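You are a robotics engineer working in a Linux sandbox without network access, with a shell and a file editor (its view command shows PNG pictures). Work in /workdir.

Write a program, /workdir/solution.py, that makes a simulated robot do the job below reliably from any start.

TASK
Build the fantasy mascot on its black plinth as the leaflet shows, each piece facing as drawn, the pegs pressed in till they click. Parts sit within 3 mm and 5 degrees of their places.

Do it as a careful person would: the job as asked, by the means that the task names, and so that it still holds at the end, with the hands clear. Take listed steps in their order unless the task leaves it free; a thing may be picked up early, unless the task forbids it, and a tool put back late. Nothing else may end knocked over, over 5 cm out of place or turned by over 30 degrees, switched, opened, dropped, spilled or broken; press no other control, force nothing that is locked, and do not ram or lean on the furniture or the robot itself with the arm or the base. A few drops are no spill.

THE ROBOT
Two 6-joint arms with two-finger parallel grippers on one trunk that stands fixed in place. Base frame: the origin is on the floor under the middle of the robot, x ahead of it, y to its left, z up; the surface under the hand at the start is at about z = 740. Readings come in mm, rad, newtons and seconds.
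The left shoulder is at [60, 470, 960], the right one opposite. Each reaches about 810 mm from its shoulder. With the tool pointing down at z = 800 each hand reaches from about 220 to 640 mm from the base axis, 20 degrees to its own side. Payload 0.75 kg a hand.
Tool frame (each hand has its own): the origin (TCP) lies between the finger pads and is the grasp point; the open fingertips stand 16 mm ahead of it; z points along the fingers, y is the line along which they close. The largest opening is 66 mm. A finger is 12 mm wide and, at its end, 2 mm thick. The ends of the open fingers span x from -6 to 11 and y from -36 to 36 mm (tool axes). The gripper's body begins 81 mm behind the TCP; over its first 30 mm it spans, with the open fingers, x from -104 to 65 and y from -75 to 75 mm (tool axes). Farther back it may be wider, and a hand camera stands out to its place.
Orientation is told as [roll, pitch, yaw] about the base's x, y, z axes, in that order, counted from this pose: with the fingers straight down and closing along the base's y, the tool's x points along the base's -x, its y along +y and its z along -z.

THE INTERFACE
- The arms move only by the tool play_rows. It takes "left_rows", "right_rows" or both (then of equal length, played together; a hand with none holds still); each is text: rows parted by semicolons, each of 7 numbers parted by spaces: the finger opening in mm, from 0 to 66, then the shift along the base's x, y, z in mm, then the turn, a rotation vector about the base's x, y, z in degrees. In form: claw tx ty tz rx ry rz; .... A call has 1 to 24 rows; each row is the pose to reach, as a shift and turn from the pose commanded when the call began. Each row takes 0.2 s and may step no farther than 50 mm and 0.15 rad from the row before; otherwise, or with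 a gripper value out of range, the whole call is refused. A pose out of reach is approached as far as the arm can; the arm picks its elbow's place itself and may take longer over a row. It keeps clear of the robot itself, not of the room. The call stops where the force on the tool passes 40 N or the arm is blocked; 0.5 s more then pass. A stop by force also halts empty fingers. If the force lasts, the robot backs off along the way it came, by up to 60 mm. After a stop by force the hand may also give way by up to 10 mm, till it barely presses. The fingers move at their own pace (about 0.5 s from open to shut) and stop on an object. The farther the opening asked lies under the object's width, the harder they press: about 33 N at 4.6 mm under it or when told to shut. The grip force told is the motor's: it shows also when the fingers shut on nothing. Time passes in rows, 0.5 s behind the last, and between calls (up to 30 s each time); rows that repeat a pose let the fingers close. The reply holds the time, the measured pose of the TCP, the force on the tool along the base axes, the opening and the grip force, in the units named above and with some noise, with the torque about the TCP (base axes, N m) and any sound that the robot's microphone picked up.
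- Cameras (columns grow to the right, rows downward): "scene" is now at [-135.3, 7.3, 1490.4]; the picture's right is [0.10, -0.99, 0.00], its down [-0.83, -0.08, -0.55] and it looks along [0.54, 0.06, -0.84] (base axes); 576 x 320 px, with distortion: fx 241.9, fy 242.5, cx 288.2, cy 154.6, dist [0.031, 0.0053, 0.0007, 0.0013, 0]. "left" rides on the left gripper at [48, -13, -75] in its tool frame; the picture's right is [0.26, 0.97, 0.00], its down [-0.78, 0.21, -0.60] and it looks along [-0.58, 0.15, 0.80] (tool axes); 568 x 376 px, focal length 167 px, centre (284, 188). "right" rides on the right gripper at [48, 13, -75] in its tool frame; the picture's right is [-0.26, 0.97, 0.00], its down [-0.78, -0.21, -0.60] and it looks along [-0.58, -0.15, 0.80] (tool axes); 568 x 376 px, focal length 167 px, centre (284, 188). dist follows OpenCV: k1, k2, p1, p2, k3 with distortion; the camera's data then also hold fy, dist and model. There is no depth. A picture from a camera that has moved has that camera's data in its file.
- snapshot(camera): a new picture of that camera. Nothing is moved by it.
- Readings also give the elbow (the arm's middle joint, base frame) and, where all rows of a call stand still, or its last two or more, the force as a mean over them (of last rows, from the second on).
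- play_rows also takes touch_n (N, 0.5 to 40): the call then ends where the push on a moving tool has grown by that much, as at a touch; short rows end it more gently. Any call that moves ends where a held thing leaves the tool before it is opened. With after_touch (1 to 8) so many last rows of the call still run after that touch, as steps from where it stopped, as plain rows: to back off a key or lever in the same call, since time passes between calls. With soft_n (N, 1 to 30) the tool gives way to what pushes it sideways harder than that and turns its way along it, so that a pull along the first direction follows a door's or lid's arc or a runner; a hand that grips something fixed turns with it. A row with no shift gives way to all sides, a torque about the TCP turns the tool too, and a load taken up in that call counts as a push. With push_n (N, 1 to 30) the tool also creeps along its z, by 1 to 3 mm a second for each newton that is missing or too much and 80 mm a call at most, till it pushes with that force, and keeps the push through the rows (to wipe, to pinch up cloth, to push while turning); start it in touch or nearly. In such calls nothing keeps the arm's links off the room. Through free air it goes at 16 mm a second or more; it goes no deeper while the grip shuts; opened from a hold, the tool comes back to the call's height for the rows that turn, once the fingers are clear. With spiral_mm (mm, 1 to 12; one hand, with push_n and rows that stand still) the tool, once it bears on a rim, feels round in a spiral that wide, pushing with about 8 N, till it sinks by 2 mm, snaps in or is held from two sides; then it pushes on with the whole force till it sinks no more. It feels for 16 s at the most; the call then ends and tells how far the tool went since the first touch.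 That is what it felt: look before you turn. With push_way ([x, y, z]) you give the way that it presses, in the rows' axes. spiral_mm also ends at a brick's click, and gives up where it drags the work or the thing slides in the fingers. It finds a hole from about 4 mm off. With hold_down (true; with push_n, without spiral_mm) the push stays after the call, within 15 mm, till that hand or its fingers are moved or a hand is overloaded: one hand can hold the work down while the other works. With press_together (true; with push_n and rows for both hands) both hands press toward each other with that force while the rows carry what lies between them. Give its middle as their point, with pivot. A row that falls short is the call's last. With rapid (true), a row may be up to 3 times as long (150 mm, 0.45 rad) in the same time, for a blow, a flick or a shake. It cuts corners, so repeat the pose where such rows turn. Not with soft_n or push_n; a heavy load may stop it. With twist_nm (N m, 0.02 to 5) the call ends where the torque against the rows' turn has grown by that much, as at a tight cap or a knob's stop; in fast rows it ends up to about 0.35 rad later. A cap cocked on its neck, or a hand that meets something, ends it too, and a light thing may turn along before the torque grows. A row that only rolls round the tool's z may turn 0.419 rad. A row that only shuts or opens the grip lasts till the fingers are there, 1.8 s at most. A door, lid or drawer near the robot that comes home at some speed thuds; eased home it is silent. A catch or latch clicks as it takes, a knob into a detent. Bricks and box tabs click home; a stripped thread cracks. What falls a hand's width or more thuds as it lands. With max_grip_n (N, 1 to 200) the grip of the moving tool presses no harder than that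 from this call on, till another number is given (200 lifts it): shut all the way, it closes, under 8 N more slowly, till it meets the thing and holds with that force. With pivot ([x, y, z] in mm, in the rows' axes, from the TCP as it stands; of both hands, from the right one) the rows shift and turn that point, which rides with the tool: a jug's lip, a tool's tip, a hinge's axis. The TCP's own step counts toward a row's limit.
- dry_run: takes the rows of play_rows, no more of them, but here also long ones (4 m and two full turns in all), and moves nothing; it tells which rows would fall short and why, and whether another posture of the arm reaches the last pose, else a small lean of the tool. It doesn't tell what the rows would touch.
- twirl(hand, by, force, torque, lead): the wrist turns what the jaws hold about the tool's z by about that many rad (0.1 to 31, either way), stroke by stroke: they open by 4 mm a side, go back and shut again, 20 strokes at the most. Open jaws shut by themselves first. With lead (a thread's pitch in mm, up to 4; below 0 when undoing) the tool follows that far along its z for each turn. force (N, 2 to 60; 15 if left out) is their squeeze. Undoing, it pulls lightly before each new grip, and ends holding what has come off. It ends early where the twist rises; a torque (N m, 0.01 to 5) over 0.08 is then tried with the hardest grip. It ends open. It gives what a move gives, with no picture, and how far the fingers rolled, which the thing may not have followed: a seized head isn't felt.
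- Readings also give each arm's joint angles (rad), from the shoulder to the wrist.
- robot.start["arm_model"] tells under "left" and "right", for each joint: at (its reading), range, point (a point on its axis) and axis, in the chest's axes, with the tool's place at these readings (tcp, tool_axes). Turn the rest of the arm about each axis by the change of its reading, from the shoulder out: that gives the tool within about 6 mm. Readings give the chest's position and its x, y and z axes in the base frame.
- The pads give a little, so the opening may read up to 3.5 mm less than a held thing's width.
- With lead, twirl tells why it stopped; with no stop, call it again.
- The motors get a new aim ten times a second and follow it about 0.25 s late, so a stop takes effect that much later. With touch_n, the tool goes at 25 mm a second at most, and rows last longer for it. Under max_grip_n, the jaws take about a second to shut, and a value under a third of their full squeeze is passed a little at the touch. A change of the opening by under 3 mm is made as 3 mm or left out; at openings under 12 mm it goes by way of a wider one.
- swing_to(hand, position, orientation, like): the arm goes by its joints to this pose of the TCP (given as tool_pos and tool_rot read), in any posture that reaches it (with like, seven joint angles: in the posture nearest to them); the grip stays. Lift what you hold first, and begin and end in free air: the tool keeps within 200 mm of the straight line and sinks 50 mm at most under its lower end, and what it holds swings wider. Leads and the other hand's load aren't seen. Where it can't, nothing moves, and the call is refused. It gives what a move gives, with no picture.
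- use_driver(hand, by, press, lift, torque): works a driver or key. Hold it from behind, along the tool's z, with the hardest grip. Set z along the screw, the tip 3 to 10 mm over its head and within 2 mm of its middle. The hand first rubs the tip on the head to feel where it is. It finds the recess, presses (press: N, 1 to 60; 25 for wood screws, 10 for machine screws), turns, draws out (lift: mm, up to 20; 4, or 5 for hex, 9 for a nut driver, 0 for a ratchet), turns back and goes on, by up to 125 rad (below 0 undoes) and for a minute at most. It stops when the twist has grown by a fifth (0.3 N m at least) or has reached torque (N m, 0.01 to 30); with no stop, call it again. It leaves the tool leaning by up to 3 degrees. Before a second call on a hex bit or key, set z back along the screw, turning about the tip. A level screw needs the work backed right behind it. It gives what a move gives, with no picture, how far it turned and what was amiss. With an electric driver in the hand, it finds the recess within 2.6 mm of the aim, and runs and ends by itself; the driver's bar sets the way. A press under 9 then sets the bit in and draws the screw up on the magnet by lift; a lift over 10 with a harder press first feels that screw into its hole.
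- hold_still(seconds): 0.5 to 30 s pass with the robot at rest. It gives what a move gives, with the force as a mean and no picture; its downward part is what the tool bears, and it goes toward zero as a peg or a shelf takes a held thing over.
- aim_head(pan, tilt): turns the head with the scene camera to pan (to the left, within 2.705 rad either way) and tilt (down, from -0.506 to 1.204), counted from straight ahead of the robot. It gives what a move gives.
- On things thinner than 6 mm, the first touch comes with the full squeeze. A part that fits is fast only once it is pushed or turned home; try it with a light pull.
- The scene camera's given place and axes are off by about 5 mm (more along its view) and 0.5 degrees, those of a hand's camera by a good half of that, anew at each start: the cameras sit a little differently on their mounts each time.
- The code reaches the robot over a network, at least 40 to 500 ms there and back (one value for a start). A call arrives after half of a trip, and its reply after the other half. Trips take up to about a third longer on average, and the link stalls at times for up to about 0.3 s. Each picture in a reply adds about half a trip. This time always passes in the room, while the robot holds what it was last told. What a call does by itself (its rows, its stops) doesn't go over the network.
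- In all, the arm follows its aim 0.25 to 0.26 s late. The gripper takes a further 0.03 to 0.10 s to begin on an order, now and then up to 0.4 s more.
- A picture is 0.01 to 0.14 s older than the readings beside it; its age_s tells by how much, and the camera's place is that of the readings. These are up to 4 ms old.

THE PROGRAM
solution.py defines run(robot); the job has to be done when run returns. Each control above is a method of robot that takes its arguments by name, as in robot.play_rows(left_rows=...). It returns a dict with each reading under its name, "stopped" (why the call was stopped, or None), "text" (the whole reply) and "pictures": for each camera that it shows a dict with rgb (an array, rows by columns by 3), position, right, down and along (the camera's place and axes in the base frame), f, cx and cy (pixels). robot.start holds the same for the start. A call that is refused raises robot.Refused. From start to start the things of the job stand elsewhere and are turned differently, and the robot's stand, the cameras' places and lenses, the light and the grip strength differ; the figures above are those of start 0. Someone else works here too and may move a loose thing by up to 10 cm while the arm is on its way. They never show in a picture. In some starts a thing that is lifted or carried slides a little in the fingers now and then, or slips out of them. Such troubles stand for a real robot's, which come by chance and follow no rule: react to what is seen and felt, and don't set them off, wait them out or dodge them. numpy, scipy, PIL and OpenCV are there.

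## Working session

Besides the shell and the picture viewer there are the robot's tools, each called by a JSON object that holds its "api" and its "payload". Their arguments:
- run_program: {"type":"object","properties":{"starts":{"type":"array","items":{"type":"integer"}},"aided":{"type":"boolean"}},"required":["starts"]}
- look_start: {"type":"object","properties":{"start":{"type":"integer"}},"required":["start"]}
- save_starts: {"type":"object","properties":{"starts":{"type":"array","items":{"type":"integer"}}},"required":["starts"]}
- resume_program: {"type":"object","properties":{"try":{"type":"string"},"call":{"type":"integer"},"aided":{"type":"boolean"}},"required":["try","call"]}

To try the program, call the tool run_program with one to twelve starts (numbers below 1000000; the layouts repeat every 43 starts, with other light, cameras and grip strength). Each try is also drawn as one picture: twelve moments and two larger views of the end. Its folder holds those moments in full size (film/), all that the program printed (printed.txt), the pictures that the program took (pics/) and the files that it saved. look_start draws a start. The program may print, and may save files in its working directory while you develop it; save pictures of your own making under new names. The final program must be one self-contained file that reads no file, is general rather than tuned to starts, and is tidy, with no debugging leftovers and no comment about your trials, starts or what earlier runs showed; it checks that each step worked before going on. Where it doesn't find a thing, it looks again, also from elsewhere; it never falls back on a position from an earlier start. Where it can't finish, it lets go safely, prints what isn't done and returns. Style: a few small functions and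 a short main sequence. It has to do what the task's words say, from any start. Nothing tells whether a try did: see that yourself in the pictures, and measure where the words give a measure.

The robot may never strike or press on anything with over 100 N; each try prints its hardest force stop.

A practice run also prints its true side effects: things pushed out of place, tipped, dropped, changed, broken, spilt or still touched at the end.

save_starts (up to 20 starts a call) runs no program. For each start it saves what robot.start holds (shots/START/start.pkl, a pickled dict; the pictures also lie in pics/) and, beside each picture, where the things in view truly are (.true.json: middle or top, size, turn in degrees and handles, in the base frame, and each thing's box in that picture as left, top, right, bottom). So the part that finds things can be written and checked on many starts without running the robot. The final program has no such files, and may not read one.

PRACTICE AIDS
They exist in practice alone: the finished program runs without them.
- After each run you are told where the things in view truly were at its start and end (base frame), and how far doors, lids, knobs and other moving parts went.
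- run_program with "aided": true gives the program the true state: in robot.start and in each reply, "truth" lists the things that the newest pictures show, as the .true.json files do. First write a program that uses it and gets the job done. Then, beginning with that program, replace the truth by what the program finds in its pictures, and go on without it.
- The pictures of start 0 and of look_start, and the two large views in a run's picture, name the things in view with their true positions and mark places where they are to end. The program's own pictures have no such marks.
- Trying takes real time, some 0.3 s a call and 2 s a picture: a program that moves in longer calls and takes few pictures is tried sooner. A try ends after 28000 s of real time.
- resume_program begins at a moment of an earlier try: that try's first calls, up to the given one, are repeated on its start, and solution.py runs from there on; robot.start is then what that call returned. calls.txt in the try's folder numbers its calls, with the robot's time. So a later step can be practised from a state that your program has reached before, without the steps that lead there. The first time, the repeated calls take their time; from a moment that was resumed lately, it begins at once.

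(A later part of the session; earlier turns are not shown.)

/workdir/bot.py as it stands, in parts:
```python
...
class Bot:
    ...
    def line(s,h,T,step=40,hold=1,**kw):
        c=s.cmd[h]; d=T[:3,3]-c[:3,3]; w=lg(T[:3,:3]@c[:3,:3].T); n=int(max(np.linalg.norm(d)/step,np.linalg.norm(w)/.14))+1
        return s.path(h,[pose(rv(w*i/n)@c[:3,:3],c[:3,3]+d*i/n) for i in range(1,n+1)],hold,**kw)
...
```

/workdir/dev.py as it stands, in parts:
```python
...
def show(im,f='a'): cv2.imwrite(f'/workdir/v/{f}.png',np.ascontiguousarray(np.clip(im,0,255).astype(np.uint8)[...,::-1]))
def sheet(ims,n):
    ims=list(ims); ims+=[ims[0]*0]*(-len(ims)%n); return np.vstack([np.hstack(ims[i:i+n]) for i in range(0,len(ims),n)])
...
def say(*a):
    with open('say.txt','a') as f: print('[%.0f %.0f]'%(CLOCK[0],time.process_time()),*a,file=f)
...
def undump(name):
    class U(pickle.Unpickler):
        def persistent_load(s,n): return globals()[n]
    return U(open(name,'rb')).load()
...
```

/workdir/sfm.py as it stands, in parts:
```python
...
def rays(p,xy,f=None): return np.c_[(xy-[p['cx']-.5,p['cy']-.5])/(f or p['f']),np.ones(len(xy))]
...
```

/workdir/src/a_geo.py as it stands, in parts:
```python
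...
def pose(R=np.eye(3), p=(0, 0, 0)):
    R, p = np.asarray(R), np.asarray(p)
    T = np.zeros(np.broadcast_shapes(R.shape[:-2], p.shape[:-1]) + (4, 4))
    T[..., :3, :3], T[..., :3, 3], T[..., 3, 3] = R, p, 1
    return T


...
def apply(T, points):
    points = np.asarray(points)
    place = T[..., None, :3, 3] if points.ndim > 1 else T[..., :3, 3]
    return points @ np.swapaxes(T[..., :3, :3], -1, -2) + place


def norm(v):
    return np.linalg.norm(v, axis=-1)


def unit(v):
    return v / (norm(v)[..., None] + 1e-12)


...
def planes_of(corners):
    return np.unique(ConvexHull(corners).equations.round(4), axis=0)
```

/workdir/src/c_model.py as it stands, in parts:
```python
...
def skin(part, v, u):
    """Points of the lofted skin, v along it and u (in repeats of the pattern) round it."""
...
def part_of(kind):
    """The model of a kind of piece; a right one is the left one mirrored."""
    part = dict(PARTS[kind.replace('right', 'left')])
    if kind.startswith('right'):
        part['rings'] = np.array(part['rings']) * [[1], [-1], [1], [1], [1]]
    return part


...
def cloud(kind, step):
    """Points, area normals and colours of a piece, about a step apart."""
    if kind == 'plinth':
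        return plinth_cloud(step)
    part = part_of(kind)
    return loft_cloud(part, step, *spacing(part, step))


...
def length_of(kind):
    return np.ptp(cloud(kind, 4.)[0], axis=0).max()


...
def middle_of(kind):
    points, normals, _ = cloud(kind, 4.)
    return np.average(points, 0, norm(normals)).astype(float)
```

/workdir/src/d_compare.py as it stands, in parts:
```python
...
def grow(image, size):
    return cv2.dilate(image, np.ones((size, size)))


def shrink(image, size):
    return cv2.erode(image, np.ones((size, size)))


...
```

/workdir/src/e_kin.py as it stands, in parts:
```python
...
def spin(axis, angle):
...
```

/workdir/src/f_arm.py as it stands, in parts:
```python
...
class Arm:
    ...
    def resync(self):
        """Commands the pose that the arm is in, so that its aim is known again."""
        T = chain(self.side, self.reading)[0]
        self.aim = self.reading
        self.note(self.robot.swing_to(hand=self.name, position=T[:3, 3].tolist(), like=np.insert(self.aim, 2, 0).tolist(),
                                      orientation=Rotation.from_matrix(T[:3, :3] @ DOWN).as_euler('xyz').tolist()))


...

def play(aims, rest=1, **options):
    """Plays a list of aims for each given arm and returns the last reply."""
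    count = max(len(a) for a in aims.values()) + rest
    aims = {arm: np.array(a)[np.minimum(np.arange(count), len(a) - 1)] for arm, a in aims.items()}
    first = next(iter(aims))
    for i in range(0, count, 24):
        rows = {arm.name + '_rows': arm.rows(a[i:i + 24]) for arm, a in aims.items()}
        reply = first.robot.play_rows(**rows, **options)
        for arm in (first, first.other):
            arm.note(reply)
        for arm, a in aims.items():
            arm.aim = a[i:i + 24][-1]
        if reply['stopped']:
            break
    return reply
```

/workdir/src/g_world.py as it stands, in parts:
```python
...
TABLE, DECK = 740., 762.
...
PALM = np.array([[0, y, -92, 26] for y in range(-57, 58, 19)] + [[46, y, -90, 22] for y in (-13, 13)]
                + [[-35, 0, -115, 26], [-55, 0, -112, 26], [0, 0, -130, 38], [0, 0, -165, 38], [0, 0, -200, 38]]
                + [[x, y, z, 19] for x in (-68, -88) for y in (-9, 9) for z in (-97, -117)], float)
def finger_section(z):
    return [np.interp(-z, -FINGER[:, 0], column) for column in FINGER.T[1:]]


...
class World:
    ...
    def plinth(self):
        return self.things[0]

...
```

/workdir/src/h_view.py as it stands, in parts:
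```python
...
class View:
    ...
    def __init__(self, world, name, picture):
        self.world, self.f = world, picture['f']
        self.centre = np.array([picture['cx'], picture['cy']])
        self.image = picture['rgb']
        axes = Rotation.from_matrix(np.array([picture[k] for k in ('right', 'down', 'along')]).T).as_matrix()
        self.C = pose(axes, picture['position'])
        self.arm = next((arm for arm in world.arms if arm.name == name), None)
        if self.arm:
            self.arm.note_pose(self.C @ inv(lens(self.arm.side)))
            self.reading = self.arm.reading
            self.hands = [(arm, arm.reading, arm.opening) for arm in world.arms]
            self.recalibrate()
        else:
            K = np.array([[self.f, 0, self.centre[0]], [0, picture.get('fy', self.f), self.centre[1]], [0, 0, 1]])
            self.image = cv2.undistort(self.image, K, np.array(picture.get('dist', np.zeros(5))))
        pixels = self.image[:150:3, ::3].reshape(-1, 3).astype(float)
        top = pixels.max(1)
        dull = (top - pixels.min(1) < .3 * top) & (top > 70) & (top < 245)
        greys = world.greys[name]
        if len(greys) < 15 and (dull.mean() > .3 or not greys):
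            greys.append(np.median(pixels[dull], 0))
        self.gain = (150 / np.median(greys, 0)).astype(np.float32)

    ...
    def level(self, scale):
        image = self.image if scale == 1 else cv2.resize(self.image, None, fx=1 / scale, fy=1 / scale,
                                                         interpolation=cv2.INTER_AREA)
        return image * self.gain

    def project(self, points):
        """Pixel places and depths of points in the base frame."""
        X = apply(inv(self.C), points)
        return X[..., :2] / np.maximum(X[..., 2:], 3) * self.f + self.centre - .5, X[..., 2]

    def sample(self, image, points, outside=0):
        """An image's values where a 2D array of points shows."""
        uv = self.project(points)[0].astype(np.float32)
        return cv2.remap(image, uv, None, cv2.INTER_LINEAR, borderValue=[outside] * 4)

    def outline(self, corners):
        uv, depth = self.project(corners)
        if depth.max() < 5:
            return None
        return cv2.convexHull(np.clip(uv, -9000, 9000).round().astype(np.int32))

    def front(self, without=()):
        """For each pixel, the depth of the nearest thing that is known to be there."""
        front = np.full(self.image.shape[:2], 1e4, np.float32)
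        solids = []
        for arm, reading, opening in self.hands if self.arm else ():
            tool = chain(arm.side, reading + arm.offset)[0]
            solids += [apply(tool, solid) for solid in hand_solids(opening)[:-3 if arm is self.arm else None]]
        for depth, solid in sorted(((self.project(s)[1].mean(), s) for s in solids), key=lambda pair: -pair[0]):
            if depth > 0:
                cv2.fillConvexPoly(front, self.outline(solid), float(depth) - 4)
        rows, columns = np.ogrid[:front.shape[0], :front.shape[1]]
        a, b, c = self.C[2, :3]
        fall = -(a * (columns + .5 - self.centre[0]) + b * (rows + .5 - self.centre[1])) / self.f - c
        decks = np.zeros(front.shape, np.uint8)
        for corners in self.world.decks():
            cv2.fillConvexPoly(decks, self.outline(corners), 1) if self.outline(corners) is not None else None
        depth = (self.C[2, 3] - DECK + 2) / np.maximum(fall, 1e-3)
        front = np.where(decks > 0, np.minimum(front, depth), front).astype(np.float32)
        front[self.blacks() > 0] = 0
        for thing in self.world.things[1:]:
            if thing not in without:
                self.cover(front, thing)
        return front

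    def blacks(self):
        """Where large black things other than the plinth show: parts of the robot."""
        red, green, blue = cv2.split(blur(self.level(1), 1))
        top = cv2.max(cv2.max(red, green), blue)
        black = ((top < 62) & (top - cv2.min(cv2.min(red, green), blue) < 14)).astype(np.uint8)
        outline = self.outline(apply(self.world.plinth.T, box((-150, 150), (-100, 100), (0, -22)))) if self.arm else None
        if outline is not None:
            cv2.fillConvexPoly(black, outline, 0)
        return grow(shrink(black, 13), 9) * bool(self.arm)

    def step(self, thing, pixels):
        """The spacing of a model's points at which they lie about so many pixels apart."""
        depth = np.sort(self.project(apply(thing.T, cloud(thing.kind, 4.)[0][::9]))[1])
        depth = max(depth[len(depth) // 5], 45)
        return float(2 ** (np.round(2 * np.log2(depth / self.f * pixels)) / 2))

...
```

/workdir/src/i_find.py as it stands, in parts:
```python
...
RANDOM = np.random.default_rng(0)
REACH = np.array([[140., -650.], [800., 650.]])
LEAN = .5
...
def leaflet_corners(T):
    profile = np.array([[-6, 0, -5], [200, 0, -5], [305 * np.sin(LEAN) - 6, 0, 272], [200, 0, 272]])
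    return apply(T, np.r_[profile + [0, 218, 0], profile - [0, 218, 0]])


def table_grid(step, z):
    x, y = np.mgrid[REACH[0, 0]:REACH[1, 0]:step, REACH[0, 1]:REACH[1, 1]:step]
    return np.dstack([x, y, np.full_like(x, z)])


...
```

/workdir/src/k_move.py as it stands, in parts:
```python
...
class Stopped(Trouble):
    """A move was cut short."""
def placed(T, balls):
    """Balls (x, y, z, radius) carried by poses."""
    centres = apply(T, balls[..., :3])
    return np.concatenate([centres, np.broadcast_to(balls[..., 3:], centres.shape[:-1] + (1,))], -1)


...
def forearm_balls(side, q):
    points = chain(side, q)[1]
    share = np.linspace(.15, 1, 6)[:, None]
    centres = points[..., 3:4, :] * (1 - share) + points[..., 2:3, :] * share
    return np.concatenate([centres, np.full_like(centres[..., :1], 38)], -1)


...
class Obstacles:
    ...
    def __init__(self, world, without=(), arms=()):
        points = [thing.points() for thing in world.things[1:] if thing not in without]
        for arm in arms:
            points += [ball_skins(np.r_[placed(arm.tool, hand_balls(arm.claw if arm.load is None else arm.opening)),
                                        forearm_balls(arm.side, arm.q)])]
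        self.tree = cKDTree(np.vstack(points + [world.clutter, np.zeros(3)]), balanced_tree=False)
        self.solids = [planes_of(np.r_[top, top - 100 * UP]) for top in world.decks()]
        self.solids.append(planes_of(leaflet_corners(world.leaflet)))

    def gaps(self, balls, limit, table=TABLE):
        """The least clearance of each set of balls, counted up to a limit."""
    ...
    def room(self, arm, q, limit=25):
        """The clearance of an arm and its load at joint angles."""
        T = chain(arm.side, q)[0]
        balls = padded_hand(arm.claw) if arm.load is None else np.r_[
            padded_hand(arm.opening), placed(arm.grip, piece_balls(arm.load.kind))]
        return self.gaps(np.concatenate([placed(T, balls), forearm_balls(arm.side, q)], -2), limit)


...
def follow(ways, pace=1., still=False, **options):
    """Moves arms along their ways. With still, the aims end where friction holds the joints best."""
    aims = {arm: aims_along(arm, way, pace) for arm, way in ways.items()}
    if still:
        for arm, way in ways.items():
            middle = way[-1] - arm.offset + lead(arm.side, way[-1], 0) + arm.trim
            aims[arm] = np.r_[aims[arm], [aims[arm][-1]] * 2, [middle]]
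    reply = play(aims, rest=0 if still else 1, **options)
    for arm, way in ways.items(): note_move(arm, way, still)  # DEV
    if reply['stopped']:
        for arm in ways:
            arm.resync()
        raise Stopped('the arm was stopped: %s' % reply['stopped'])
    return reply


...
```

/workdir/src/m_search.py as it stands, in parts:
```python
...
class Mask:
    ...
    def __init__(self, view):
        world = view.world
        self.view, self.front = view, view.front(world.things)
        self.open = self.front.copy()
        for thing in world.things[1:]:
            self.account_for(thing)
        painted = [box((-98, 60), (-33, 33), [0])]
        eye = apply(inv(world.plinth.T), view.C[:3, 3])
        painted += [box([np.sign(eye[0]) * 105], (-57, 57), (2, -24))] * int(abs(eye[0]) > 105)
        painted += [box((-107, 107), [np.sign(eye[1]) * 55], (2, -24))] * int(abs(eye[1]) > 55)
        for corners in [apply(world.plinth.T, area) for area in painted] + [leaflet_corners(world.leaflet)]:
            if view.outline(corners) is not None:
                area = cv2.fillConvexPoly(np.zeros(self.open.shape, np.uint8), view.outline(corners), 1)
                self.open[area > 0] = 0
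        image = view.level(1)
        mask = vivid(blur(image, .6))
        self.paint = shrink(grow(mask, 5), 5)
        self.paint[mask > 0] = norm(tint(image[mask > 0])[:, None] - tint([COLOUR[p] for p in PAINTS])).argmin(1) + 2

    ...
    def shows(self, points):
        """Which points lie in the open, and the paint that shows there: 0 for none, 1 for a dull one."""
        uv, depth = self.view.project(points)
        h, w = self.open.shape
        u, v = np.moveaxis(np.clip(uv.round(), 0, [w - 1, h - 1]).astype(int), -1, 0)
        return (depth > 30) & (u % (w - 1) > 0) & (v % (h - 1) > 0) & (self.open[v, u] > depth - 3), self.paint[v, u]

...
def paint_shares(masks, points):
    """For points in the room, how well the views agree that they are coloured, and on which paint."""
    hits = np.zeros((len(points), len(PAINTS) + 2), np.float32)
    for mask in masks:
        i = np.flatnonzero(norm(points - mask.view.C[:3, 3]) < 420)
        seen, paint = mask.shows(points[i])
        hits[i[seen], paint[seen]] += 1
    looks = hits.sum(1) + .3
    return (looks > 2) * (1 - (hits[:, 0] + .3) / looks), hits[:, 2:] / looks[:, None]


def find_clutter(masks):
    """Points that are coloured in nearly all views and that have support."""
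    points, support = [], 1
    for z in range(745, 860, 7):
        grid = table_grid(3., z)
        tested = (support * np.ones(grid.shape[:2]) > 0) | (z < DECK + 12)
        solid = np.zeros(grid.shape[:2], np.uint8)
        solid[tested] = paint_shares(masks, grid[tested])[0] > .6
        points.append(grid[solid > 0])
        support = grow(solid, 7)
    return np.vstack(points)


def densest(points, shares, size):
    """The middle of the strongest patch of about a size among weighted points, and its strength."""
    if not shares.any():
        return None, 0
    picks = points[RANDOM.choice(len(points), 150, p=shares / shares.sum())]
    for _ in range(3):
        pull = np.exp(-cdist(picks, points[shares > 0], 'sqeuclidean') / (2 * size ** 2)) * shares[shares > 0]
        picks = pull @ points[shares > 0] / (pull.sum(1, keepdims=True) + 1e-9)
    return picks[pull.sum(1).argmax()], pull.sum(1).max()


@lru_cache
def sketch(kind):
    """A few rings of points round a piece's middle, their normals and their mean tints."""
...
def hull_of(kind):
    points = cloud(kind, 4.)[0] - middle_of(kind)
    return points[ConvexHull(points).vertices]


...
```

```bash
cd /workdir; python - <<'E'
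p='src/h_view.py';s=open(p).read()
s=s.replace('''    def outline(self, corners):
        uv, depth = self.project(corners)
        if depth.max() < 5:
            return None
        return cv2.convexHull(np.clip(uv, -9000, 9000).round().astype(np.int32))
''','''    def fill(self, image, corners, value):
        """Paints where the convex solid with these corners shows."""
        uv, depth = self.project(corners)
        if depth.max() > 5:
            cv2.fillConvexPoly(image, cv2.convexHull(np.clip(uv, -9000, 9000).round().astype(np.int32)), float(value))
''')
s=s.replace("cv2.fillConvexPoly(front, self.outline(solid), float(depth) - 4)","self.fill(front, solid, depth - 4)")
s=s.replace("cv2.fillConvexPoly(decks, self.outline(corners), 1) if self.outline(corners) is not None else None","self.fill(decks, corners, 1)")
a=s.index("        outline = self.outline(apply(");b=s.index("    def step(self")
s=s[:a]+'''        self.fill(black, apply(self.world.plinth.T, box((-150, 150), (-100, 100), (0, -22))), 0)
        return grow(shrink(black, 13), 9)

'''+s[b:]
s=s.replace("        front[self.blacks() > 0] = 0\n","        if self.arm:\n            front[self.blacks() > 0] = 0\n")
open(p,'w').write(s)
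p='src/m_search.py';s=open(p).read()
s=s.replace('''            if view.outline(corners) is not None:
                area = cv2.fillConvexPoly(np.zeros(self.open.shape, np.uint8), view.outline(corners), 1)
                self.open[area > 0] = 0
''','''            view.fill(self.open, corners, 0)
''')
a=s.index("def find_clutter");b=s.index("def densest")
s=s[:a]+'''def find_clutter(world, masks):
    """Points that are coloured in nearly all views and that have support."""
    points, grid = [], table_grid(3., TABLE)
    heights = np.min([(grid @ planes[:, :3].T + planes[:, 3]).max(-1) for planes in world.blocks()], 0)
    support, decks = heights > 5, heights < 5
    for z in range(745, 860, 7):
        grid[..., 2] = z
        tested = support | decks if DECK < z < DECK + 15 else support & (~decks | (z > DECK))
        solid = np.zeros(grid.shape[:2], np.uint8)
        solid[tested] = paint_shares(masks, grid[tested])[0] > .6
        points.append(grid[solid > 0])
        support = support if z < 750 else grow(solid, 7) > 0
    return np.vstack(points)


'''+s[b:]
s=s.replace("find_clutter(masks)","find_clutter(world, masks)")
s=s.replace("        i = np.flatnonzero(norm(points - mask.view.C[:3, 3]) < 420)\n","        rays = mask.view.C[:3, 3] - points\n        i = np.flatnonzero(norm(rays) < np.minimum(420, 2 * rays[:, 2]))\n")
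open(p,'w').write(s)
p='src/g_world.py';s=open(p).read()
s+='''
    def blocks(self):
        """The plinth and the racks as the planes round them."""
        return [planes_of(np.r_[top, top - 100 * UP]) for top in self.decks()]
'''
open(p,'w').write(s)
p='src/i_find.py';s=open(p).read()
s=s.replace("[[140., -650.], [800., 650.]]","[[140., -635.], [800., 635.]]")
open(p,'w').write(s)
p='src/k_move.py';s=open(p).read()
s=s.replace('''        self.solids = [planes_of(np.r_[top, top - 100 * UP]) for top in world.decks()]
        self.solids.append(planes_of(leaflet_corners(world.leaflet)))
''','''        self.solids = world.blocks() + [planes_of(leaflet_corners(world.leaflet))]
''')
s=s.replace('''        return self.gaps(np.concatenate([placed(T, balls), forearm_balls(arm.side, q)], -2), limit)
''','''        gaps = self.gaps(np.concatenate([placed(T, balls), forearm_balls(arm.side, q)], -2), limit)
        return np.minimum(gaps, 4 * trunk_gap(T))
''')
s=s.replace('''@lru_cache
def piece_balls''','''def trunk_gap(T):
    """How far a hand stays from the zone that the robot keeps free round its cart and its arms' feet."""
    x, y, z, radius = np.moveaxis(placed(T, np.r_[PALM, [[0, 0, 0, 20]]]), -1, 0)
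    sides = np.array([[x - 175, z - 833], [np.hypot(x - 14, np.abs(y) - 470) - 147, z - 889]])
    return (np.hypot(*np.maximum(sides, 0).swapaxes(0, 1)).min(0) - radius).min(-1) + 4


@lru_cache
def piece_balls''')
s=s.replace('''    if reply['stopped']:
        for arm in ways:
            arm.resync()
        raise Stopped('the arm was stopped: %s' % reply['stopped'])
''','''    if cut_short(reply):
        say('CUT', [line for line in reply['text'].split('\\n') if 'row' in line])  # DEV
        for arm in ways:
            arm.resync()
        raise Stopped('the arm was stopped')
''')
open(p,'w').write(s)
p='src/f_arm.py';s=open(p).read()
s=s.replace("        if reply['stopped']:\n","        if cut_short(reply):\n")
s=s.replace('''def play(aims''','''def cut_short(reply):
    return reply['stopped'] or 'out of reach' in reply['text']


def play(aims''')
open(p,'w').write(s)
E
cat > t.py <<'E'
from dev import *
ims=[]
for run in('017_start17','017_start29','015_start39'):
    w,S,V,M,VV=undump(f'runs/{run}/survey.pkl')
    x,y=np.mgrid[950:50:-4.,900:-900:-4.];g=np.dstack([x,y,0*x+740]);acc=0;ws=0
    for v in V:
        fr=v.front(w.things);im=v.sample(np.dstack([v.level(1),(fr>100)*1.]).astype(np.float32),g);wt=im[...,3:]*(v.project(g)[1]>50)[...,None]/norm(g-v.C[:3,3])[...,None]**8;acc=acc+im[...,:3]*wt;ws=ws+wt
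    im=np.ascontiguousarray(acc/(ws+1e-40))
    for yy in(-635,635): cv2.line(im,(int((900-yy)/4),0),(int((900-yy)/4),225),(255,0,0))
    cv2.line(im,(0,int((950-140)/4)),(450,int((950-140)/4)),(255,0,0));ims.append(im)
show(cv2.resize(sheet(ims,2),None,fx=1.3,fy=1.3))
E
python t.py;  timeout 500 python ts.py -all 017_start17 017_start32
```

```text
017_start17 20 s 20 missing ['left horn'] 2
017_start32 18 s 21 missing [] 2
```

View /workdir/v/a.png

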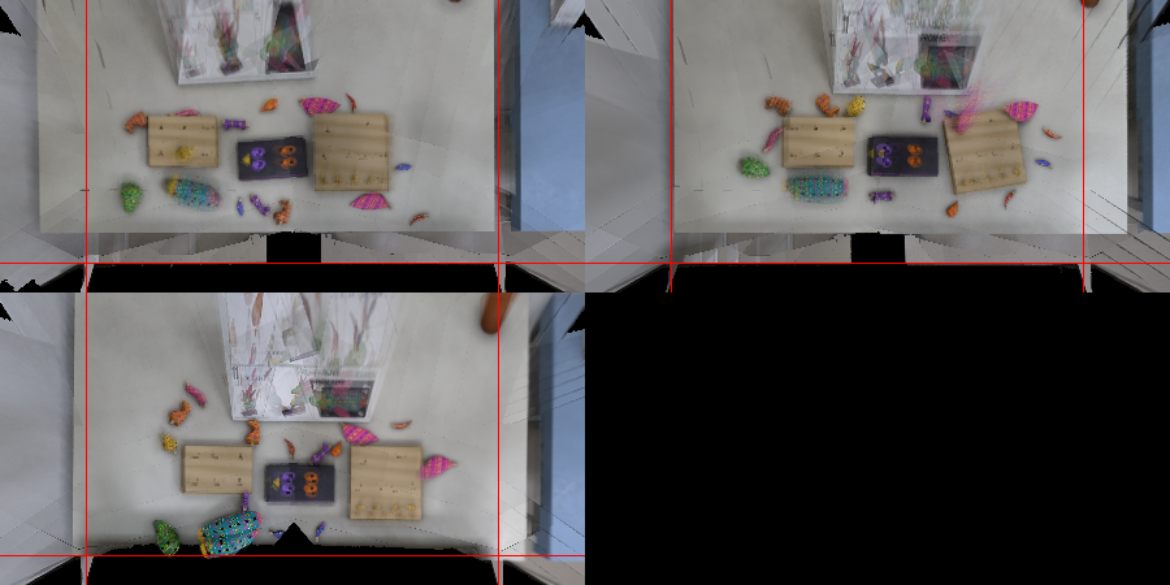

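```bash
cd /workdir; cat > src/n_grasp.py <<'E'
# ---------------------------------------------------------------- ways to hold a piece

PAD_MIDDLE = 4.3


class Grasps(namedtuple('Grasps', 'G width opening cost')):
    """Poses of the tool in a piece's frame, the widths held, the openings before and after, and their drawbacks."""

    def take(self, chosen):
        return Grasps(*(field[chosen] for field in self))

    def best(self, count):
        return self.take(np.argsort(self.cost)[:count])

    def plus(self, cost):
        return self._replace(cost=self.cost + cost).take(np.isfinite(cost))


def stations(kind):
    """Frames along a piece and its pegs: z runs along it, y is a line for the fingers to close on."""
    part = part_of(kind)
    line = skin(part, np.linspace(0, 1, 200)[:, None], np.array([0, .5]) * part['repeats']).mean(1)
    length = np.r_[0, np.cumsum(norm(np.diff(line, axis=0)))]
    frames = []
    for i in np.searchsorted(length, np.arange(4, length[-1] - 4, 3 + length[-1] / 25)):
        along = unit(line[i + 1] - line[i - 1])
        base = Rotation.align_vectors([along], [UP])[0].as_matrix()
        frames += list(pose(base @ spin(2, np.arange(24) * np.pi / 12), line[i]))
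    for x, y, root, tip, _ in part.get('pegs', ()):
        frames += [pose(spin(2, k * np.pi / 2), [x, y, z]) for k in range(4) for z in np.linspace(root, tip, 9)[4:7]]
    return frames


def touches(points, normals, margin):
    """Where closing fingers meet points (in tool frames): for each finger its reach, the spot and the normal there."""
    x, y, z = np.moveaxis(points, -1, 0)
    x0, x1, toe, _ = finger_section(z)
    covered = (x > x0 - margin) & (x < x1 + margin) & (z < 16 + margin)
    found = []
    for side in (1, -1):
        height = np.where(covered, side * y - toe, -99)
        share = np.maximum(height - height.max(1, keepdims=True) + .5, 0)[..., None]
        found.append((height.max(1), (share * points).sum(1) / share.sum(1), unit((share * normals).sum(1))))
    return [np.array(a) for a in zip(*found)]


@lru_cache
def grasps_of(kind):
    """All grasps in which the pads meet a piece squarely."""
    points, normals, _ = cloud(kind, 2. if length_of(kind) > 85 else 1.)
    angles, depths = np.array(list(product(np.arange(24) * np.pi / 12, (13, 10.5, 7, 2)))).T
    tools = pose(spin(1, angles)) @ pose(p=np.c_[-PAD_MIDDLE + 0 * depths, 0 * depths, -depths])
    found = []
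    for frame in stations(kind):
        X, N = apply(inv(frame), points), unit(normals) @ frame[:3, :3]
        if all(N[norm(X[:, ::2]) < 2.5, 1] @ [side] * side < 0 for side in ()):
            continue
        near = norm(X[:, ::2]) < 4
        if np.abs(N[near, 1]).mean() < .6 or np.ptp(X[near, 1]) > 61:
            continue
        outer = np.abs(X[:, 1]) > .7 * np.abs(X[near, 1]).min() * (N[:, 1] != 0)
        X, N = apply(inv(tools), X[outer]), N[outer] @ tools[:, :3, :3]
        reach, spot, normal = touches(X, N, 0)
        width, roomy = reach.sum(0), touches(X, N, 1.5)[0].sum(0)
        slope, skew = norm(normal[..., ::2]).max(0), norm((spot[0] - spot[1])[:, ::2])
        cost = (slope / .25) ** 2 + (skew / (2 + width / 8)) ** 2 + (roomy - width) ** 2 + (
            np.maximum(np.abs(spot[..., 2].mean(0) - 3) - 4, 0) / 6) ** 2
        G = frame @ tools @ pose(p=np.outer((reach[0] - reach[1]) / 2, [0, 1, 0]))
        found.append([a[(cost < 4) & (width > 4) & (width < 60)] for a in (G, width, np.minimum(width + 16, 66), cost)])
    grasps = Grasps(*(np.concatenate(a) for a in zip(*found)))
    tips = apply(inv(grasps.G), hull_of(kind) + middle_of(kind))
    return grasps.take(~((tips[..., 2] < -62) & (np.abs(tips[..., 0]) < 70)).any(1))
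E
python - <<'E'
p='/workdir/src/n_grasp.py';s=open(p).read()
s=s.replace('''        if all(N[norm(X[:, ::2]) < 2.5, 1] @ [side] * side < 0 for side in ()):
            continue
''','').replace(" * (N[:, 1] != 0)","")
open(p,'w').write(s)
E
cat > t.py <<'E'
from dev import *
for k in PARTS:
    t0=time.time();g=grasps_of(k);c=apply(g.G,[PAD_MIDDLE,0,8.]);ax=0 if k in('body','head') else 2
    print(k,len(g.G),'%.1f s'%(time.time()-t0),'cost',np.percentile(g.cost,[0,25,50]).round(2),'w',np.percentile(g.width,[0,50,100]).round(1))
    for name,sel in(('x',np.abs(g.G[:,0,1])>.9),('y',np.abs(g.G[:,1,1])>.9)):
        b=np.round(c[:,ax]/5)*5;print('   ',name,' '.join('%d:%.1f'%(v,g.cost[sel&(b==v)].min()) for v in np.unique(b[sel])))
E
timeout 550 python t.py
```

```text
front leg 14639 33.7 s cost [0.  0.8 1.6] w [ 7.5 18.5 30. ]
    x -10:0.0 -5:0.0 0:0.0 5:0.1 10:0.2 15:0.5 20:0.2 25:0.2 30:0.8 35:0.6 40:0.2 45:0.1 50:0.1 55:0.0 60:0.0 65:0.0 70:0.1
    y -10:0.3 -5:0.1 0:0.1 5:0.1 10:0.1 15:0.2 20:0.1 25:0.0 30:0.1 35:0.0 40:0.1 45:0.1 50:0.1 55:0.1 60:0.2 65:0.4 70:0.8
hind leg 5757 59.8 s cost [0.02 0.77 1.45] w [ 7.5 19.8 42.1]
    x -10:0.0 -5:0.0 0:0.1 10:1.5 15:1.3 20:3.5 25:2.7 30:3.7 35:2.8 40:0.6 45:0.1 50:0.1 55:1.1 60:1.5 65:0.8 70:1.1
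    y -10:0.5 -5:0.1 0:0.1 5:0.1 10:0.1 15:0.1 20:0.1 25:0.1 30:0.1 35:0.1 40:0.1 45:0.0 50:0.0 55:0.1 60:0.2 65:0.3 70:0.7
body 3785 27.3 s cost [0.06 1.15 2.17] w [43.4 57.5 60. ]
    x 
    y -75:3.6 -70:0.9 -65:0.5 -60:0.5 -55:0.2 -50:0.1 -45:0.1 -40:0.1 -35:0.1 -30:0.1 -25:0.1 -20:0.1 -15:0.2 -10:0.1 -5:0.1 0:0.1 5:0.1 10:0.1 15:0.2 20:0.1 25:0.2 30:0.1 35:0.2 40:0.1 45:0.1 50:0.1 55:0.2 60:0.2 65:0.7 70:1.5 75:2.1 80:4.0
spine 10496 8.4 s cost [0.06 1.48 2.45] w [ 4.8 11.3 15.9]
    x -15:1.8 -10:0.4 -5:0.1 0:0.5 5:0.3 10:0.1 15:0.3 20:0.5 25:1.8
    y -15:0.4 -10:0.4 -5:0.2 0:0.1 5:0.1 10:0.1 15:0.1 20:0.1 25:0.1 30:0.3
tail 18734 6.6 s cost [0.   0.6  1.17] w [ 6.7 16.4 18.4]
    x -15:0.0 -10:0.0 -5:0.0 0:1.7 5:1.6 35:2.5 40:0.2 45:0.3 50:0.4 55:0.0 60:0.1
    y -15:0.0 -10:0.0 -5:0.0 0:0.2 5:0.1 10:0.1 15:0.1 20:0.0 25:0.0 30:0.0 35:0.0 40:0.0 45:0.1 50:0.0 55:0.1 60:0.1
flame 8211 25.4 s cost [0.05 0.87 1.98] w [ 6.9 24.2 27.8]
    x 0:0.3 5:0.3 10:0.1 15:0.1 20:0.1 25:0.2 30:0.6 35:3.0
    y 0:0.1 5:0.1 10:0.1 15:0.1 20:0.1 25:0.1 30:0.2 35:0.3 40:0.4 45:0.9 50:3.7
neck 6763 24.3 s cost [0.   0.78 1.43] w [ 6.7 38.8 41.9]
    x -15:0.0 -10:0.0 -5:1.6 20:1.8 25:2.3 30:0.4 35:0.2 40:0.6 45:0.1 50:0.8
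    y -15:0.0 -10:0.0 -5:1.2 5:0.1 10:0.1 15:0.1 20:0.1 25:0.2 30:0.7 35:0.2 40:0.3 45:0.1 50:0.6
head 15179 12.4 s cost [0.05 0.9  1.8 ] w [25.  49.2 53.7]
    x 
    y -35:1.8 -30:0.8 -25:1.5 -20:1.4 -15:0.8 -10:0.7 -5:0.6 0:0.2 5:0.1 10:0.1 15:0.1 20:0.1 25:0.1 30:0.1 35:0.2 40:0.3
left horn 13804 15.0 s cost [0.05 0.73 1.45] w [ 4.  10.  12.2]
    x -15:2.1 -10:0.4 -5:0.1 0:0.1 5:0.1 10:0.1 15:0.1 20:0.1 25:0.2 30:0.7 35:1.8
    y -10:0.5 -5:0.3 0:1.3 5:0.3 10:0.1 15:0.1 20:0.2 25:0.1 30:0.2 35:0.3 40:0.4 45:0.6
left ear 3140 20.2 s cost [0.03 2.51 3.12] w [ 4.  10.1 19.8]
    x -10:0.3 -5:0.0 0:2.2 5:0.8 10:0.2 15:0.4 20:1.6 25:1.4 30:1.8 35:1.7
    y -10:0.5 -5:0.5 0:2.4 5:2.0 10:1.8 15:2.0
left wing 1400 49.7 s cost [0.   0.87 1.3 ] w [4.  7.  8.9]
    x -15:0.0 -10:0.0 -5:0.0
    y -15:0.0 -10:0.0 -5:0.0 0:0.7 5:0.2 10:0.1 15:0.3 20:1.2 25:1.6 30:1.6 35:2.1 40:1.9 45:2.3 50:2.7 55:3.0 60:3.7 65:3.5 80:2.3 85:1.6 90:1.7 95:3.8
```

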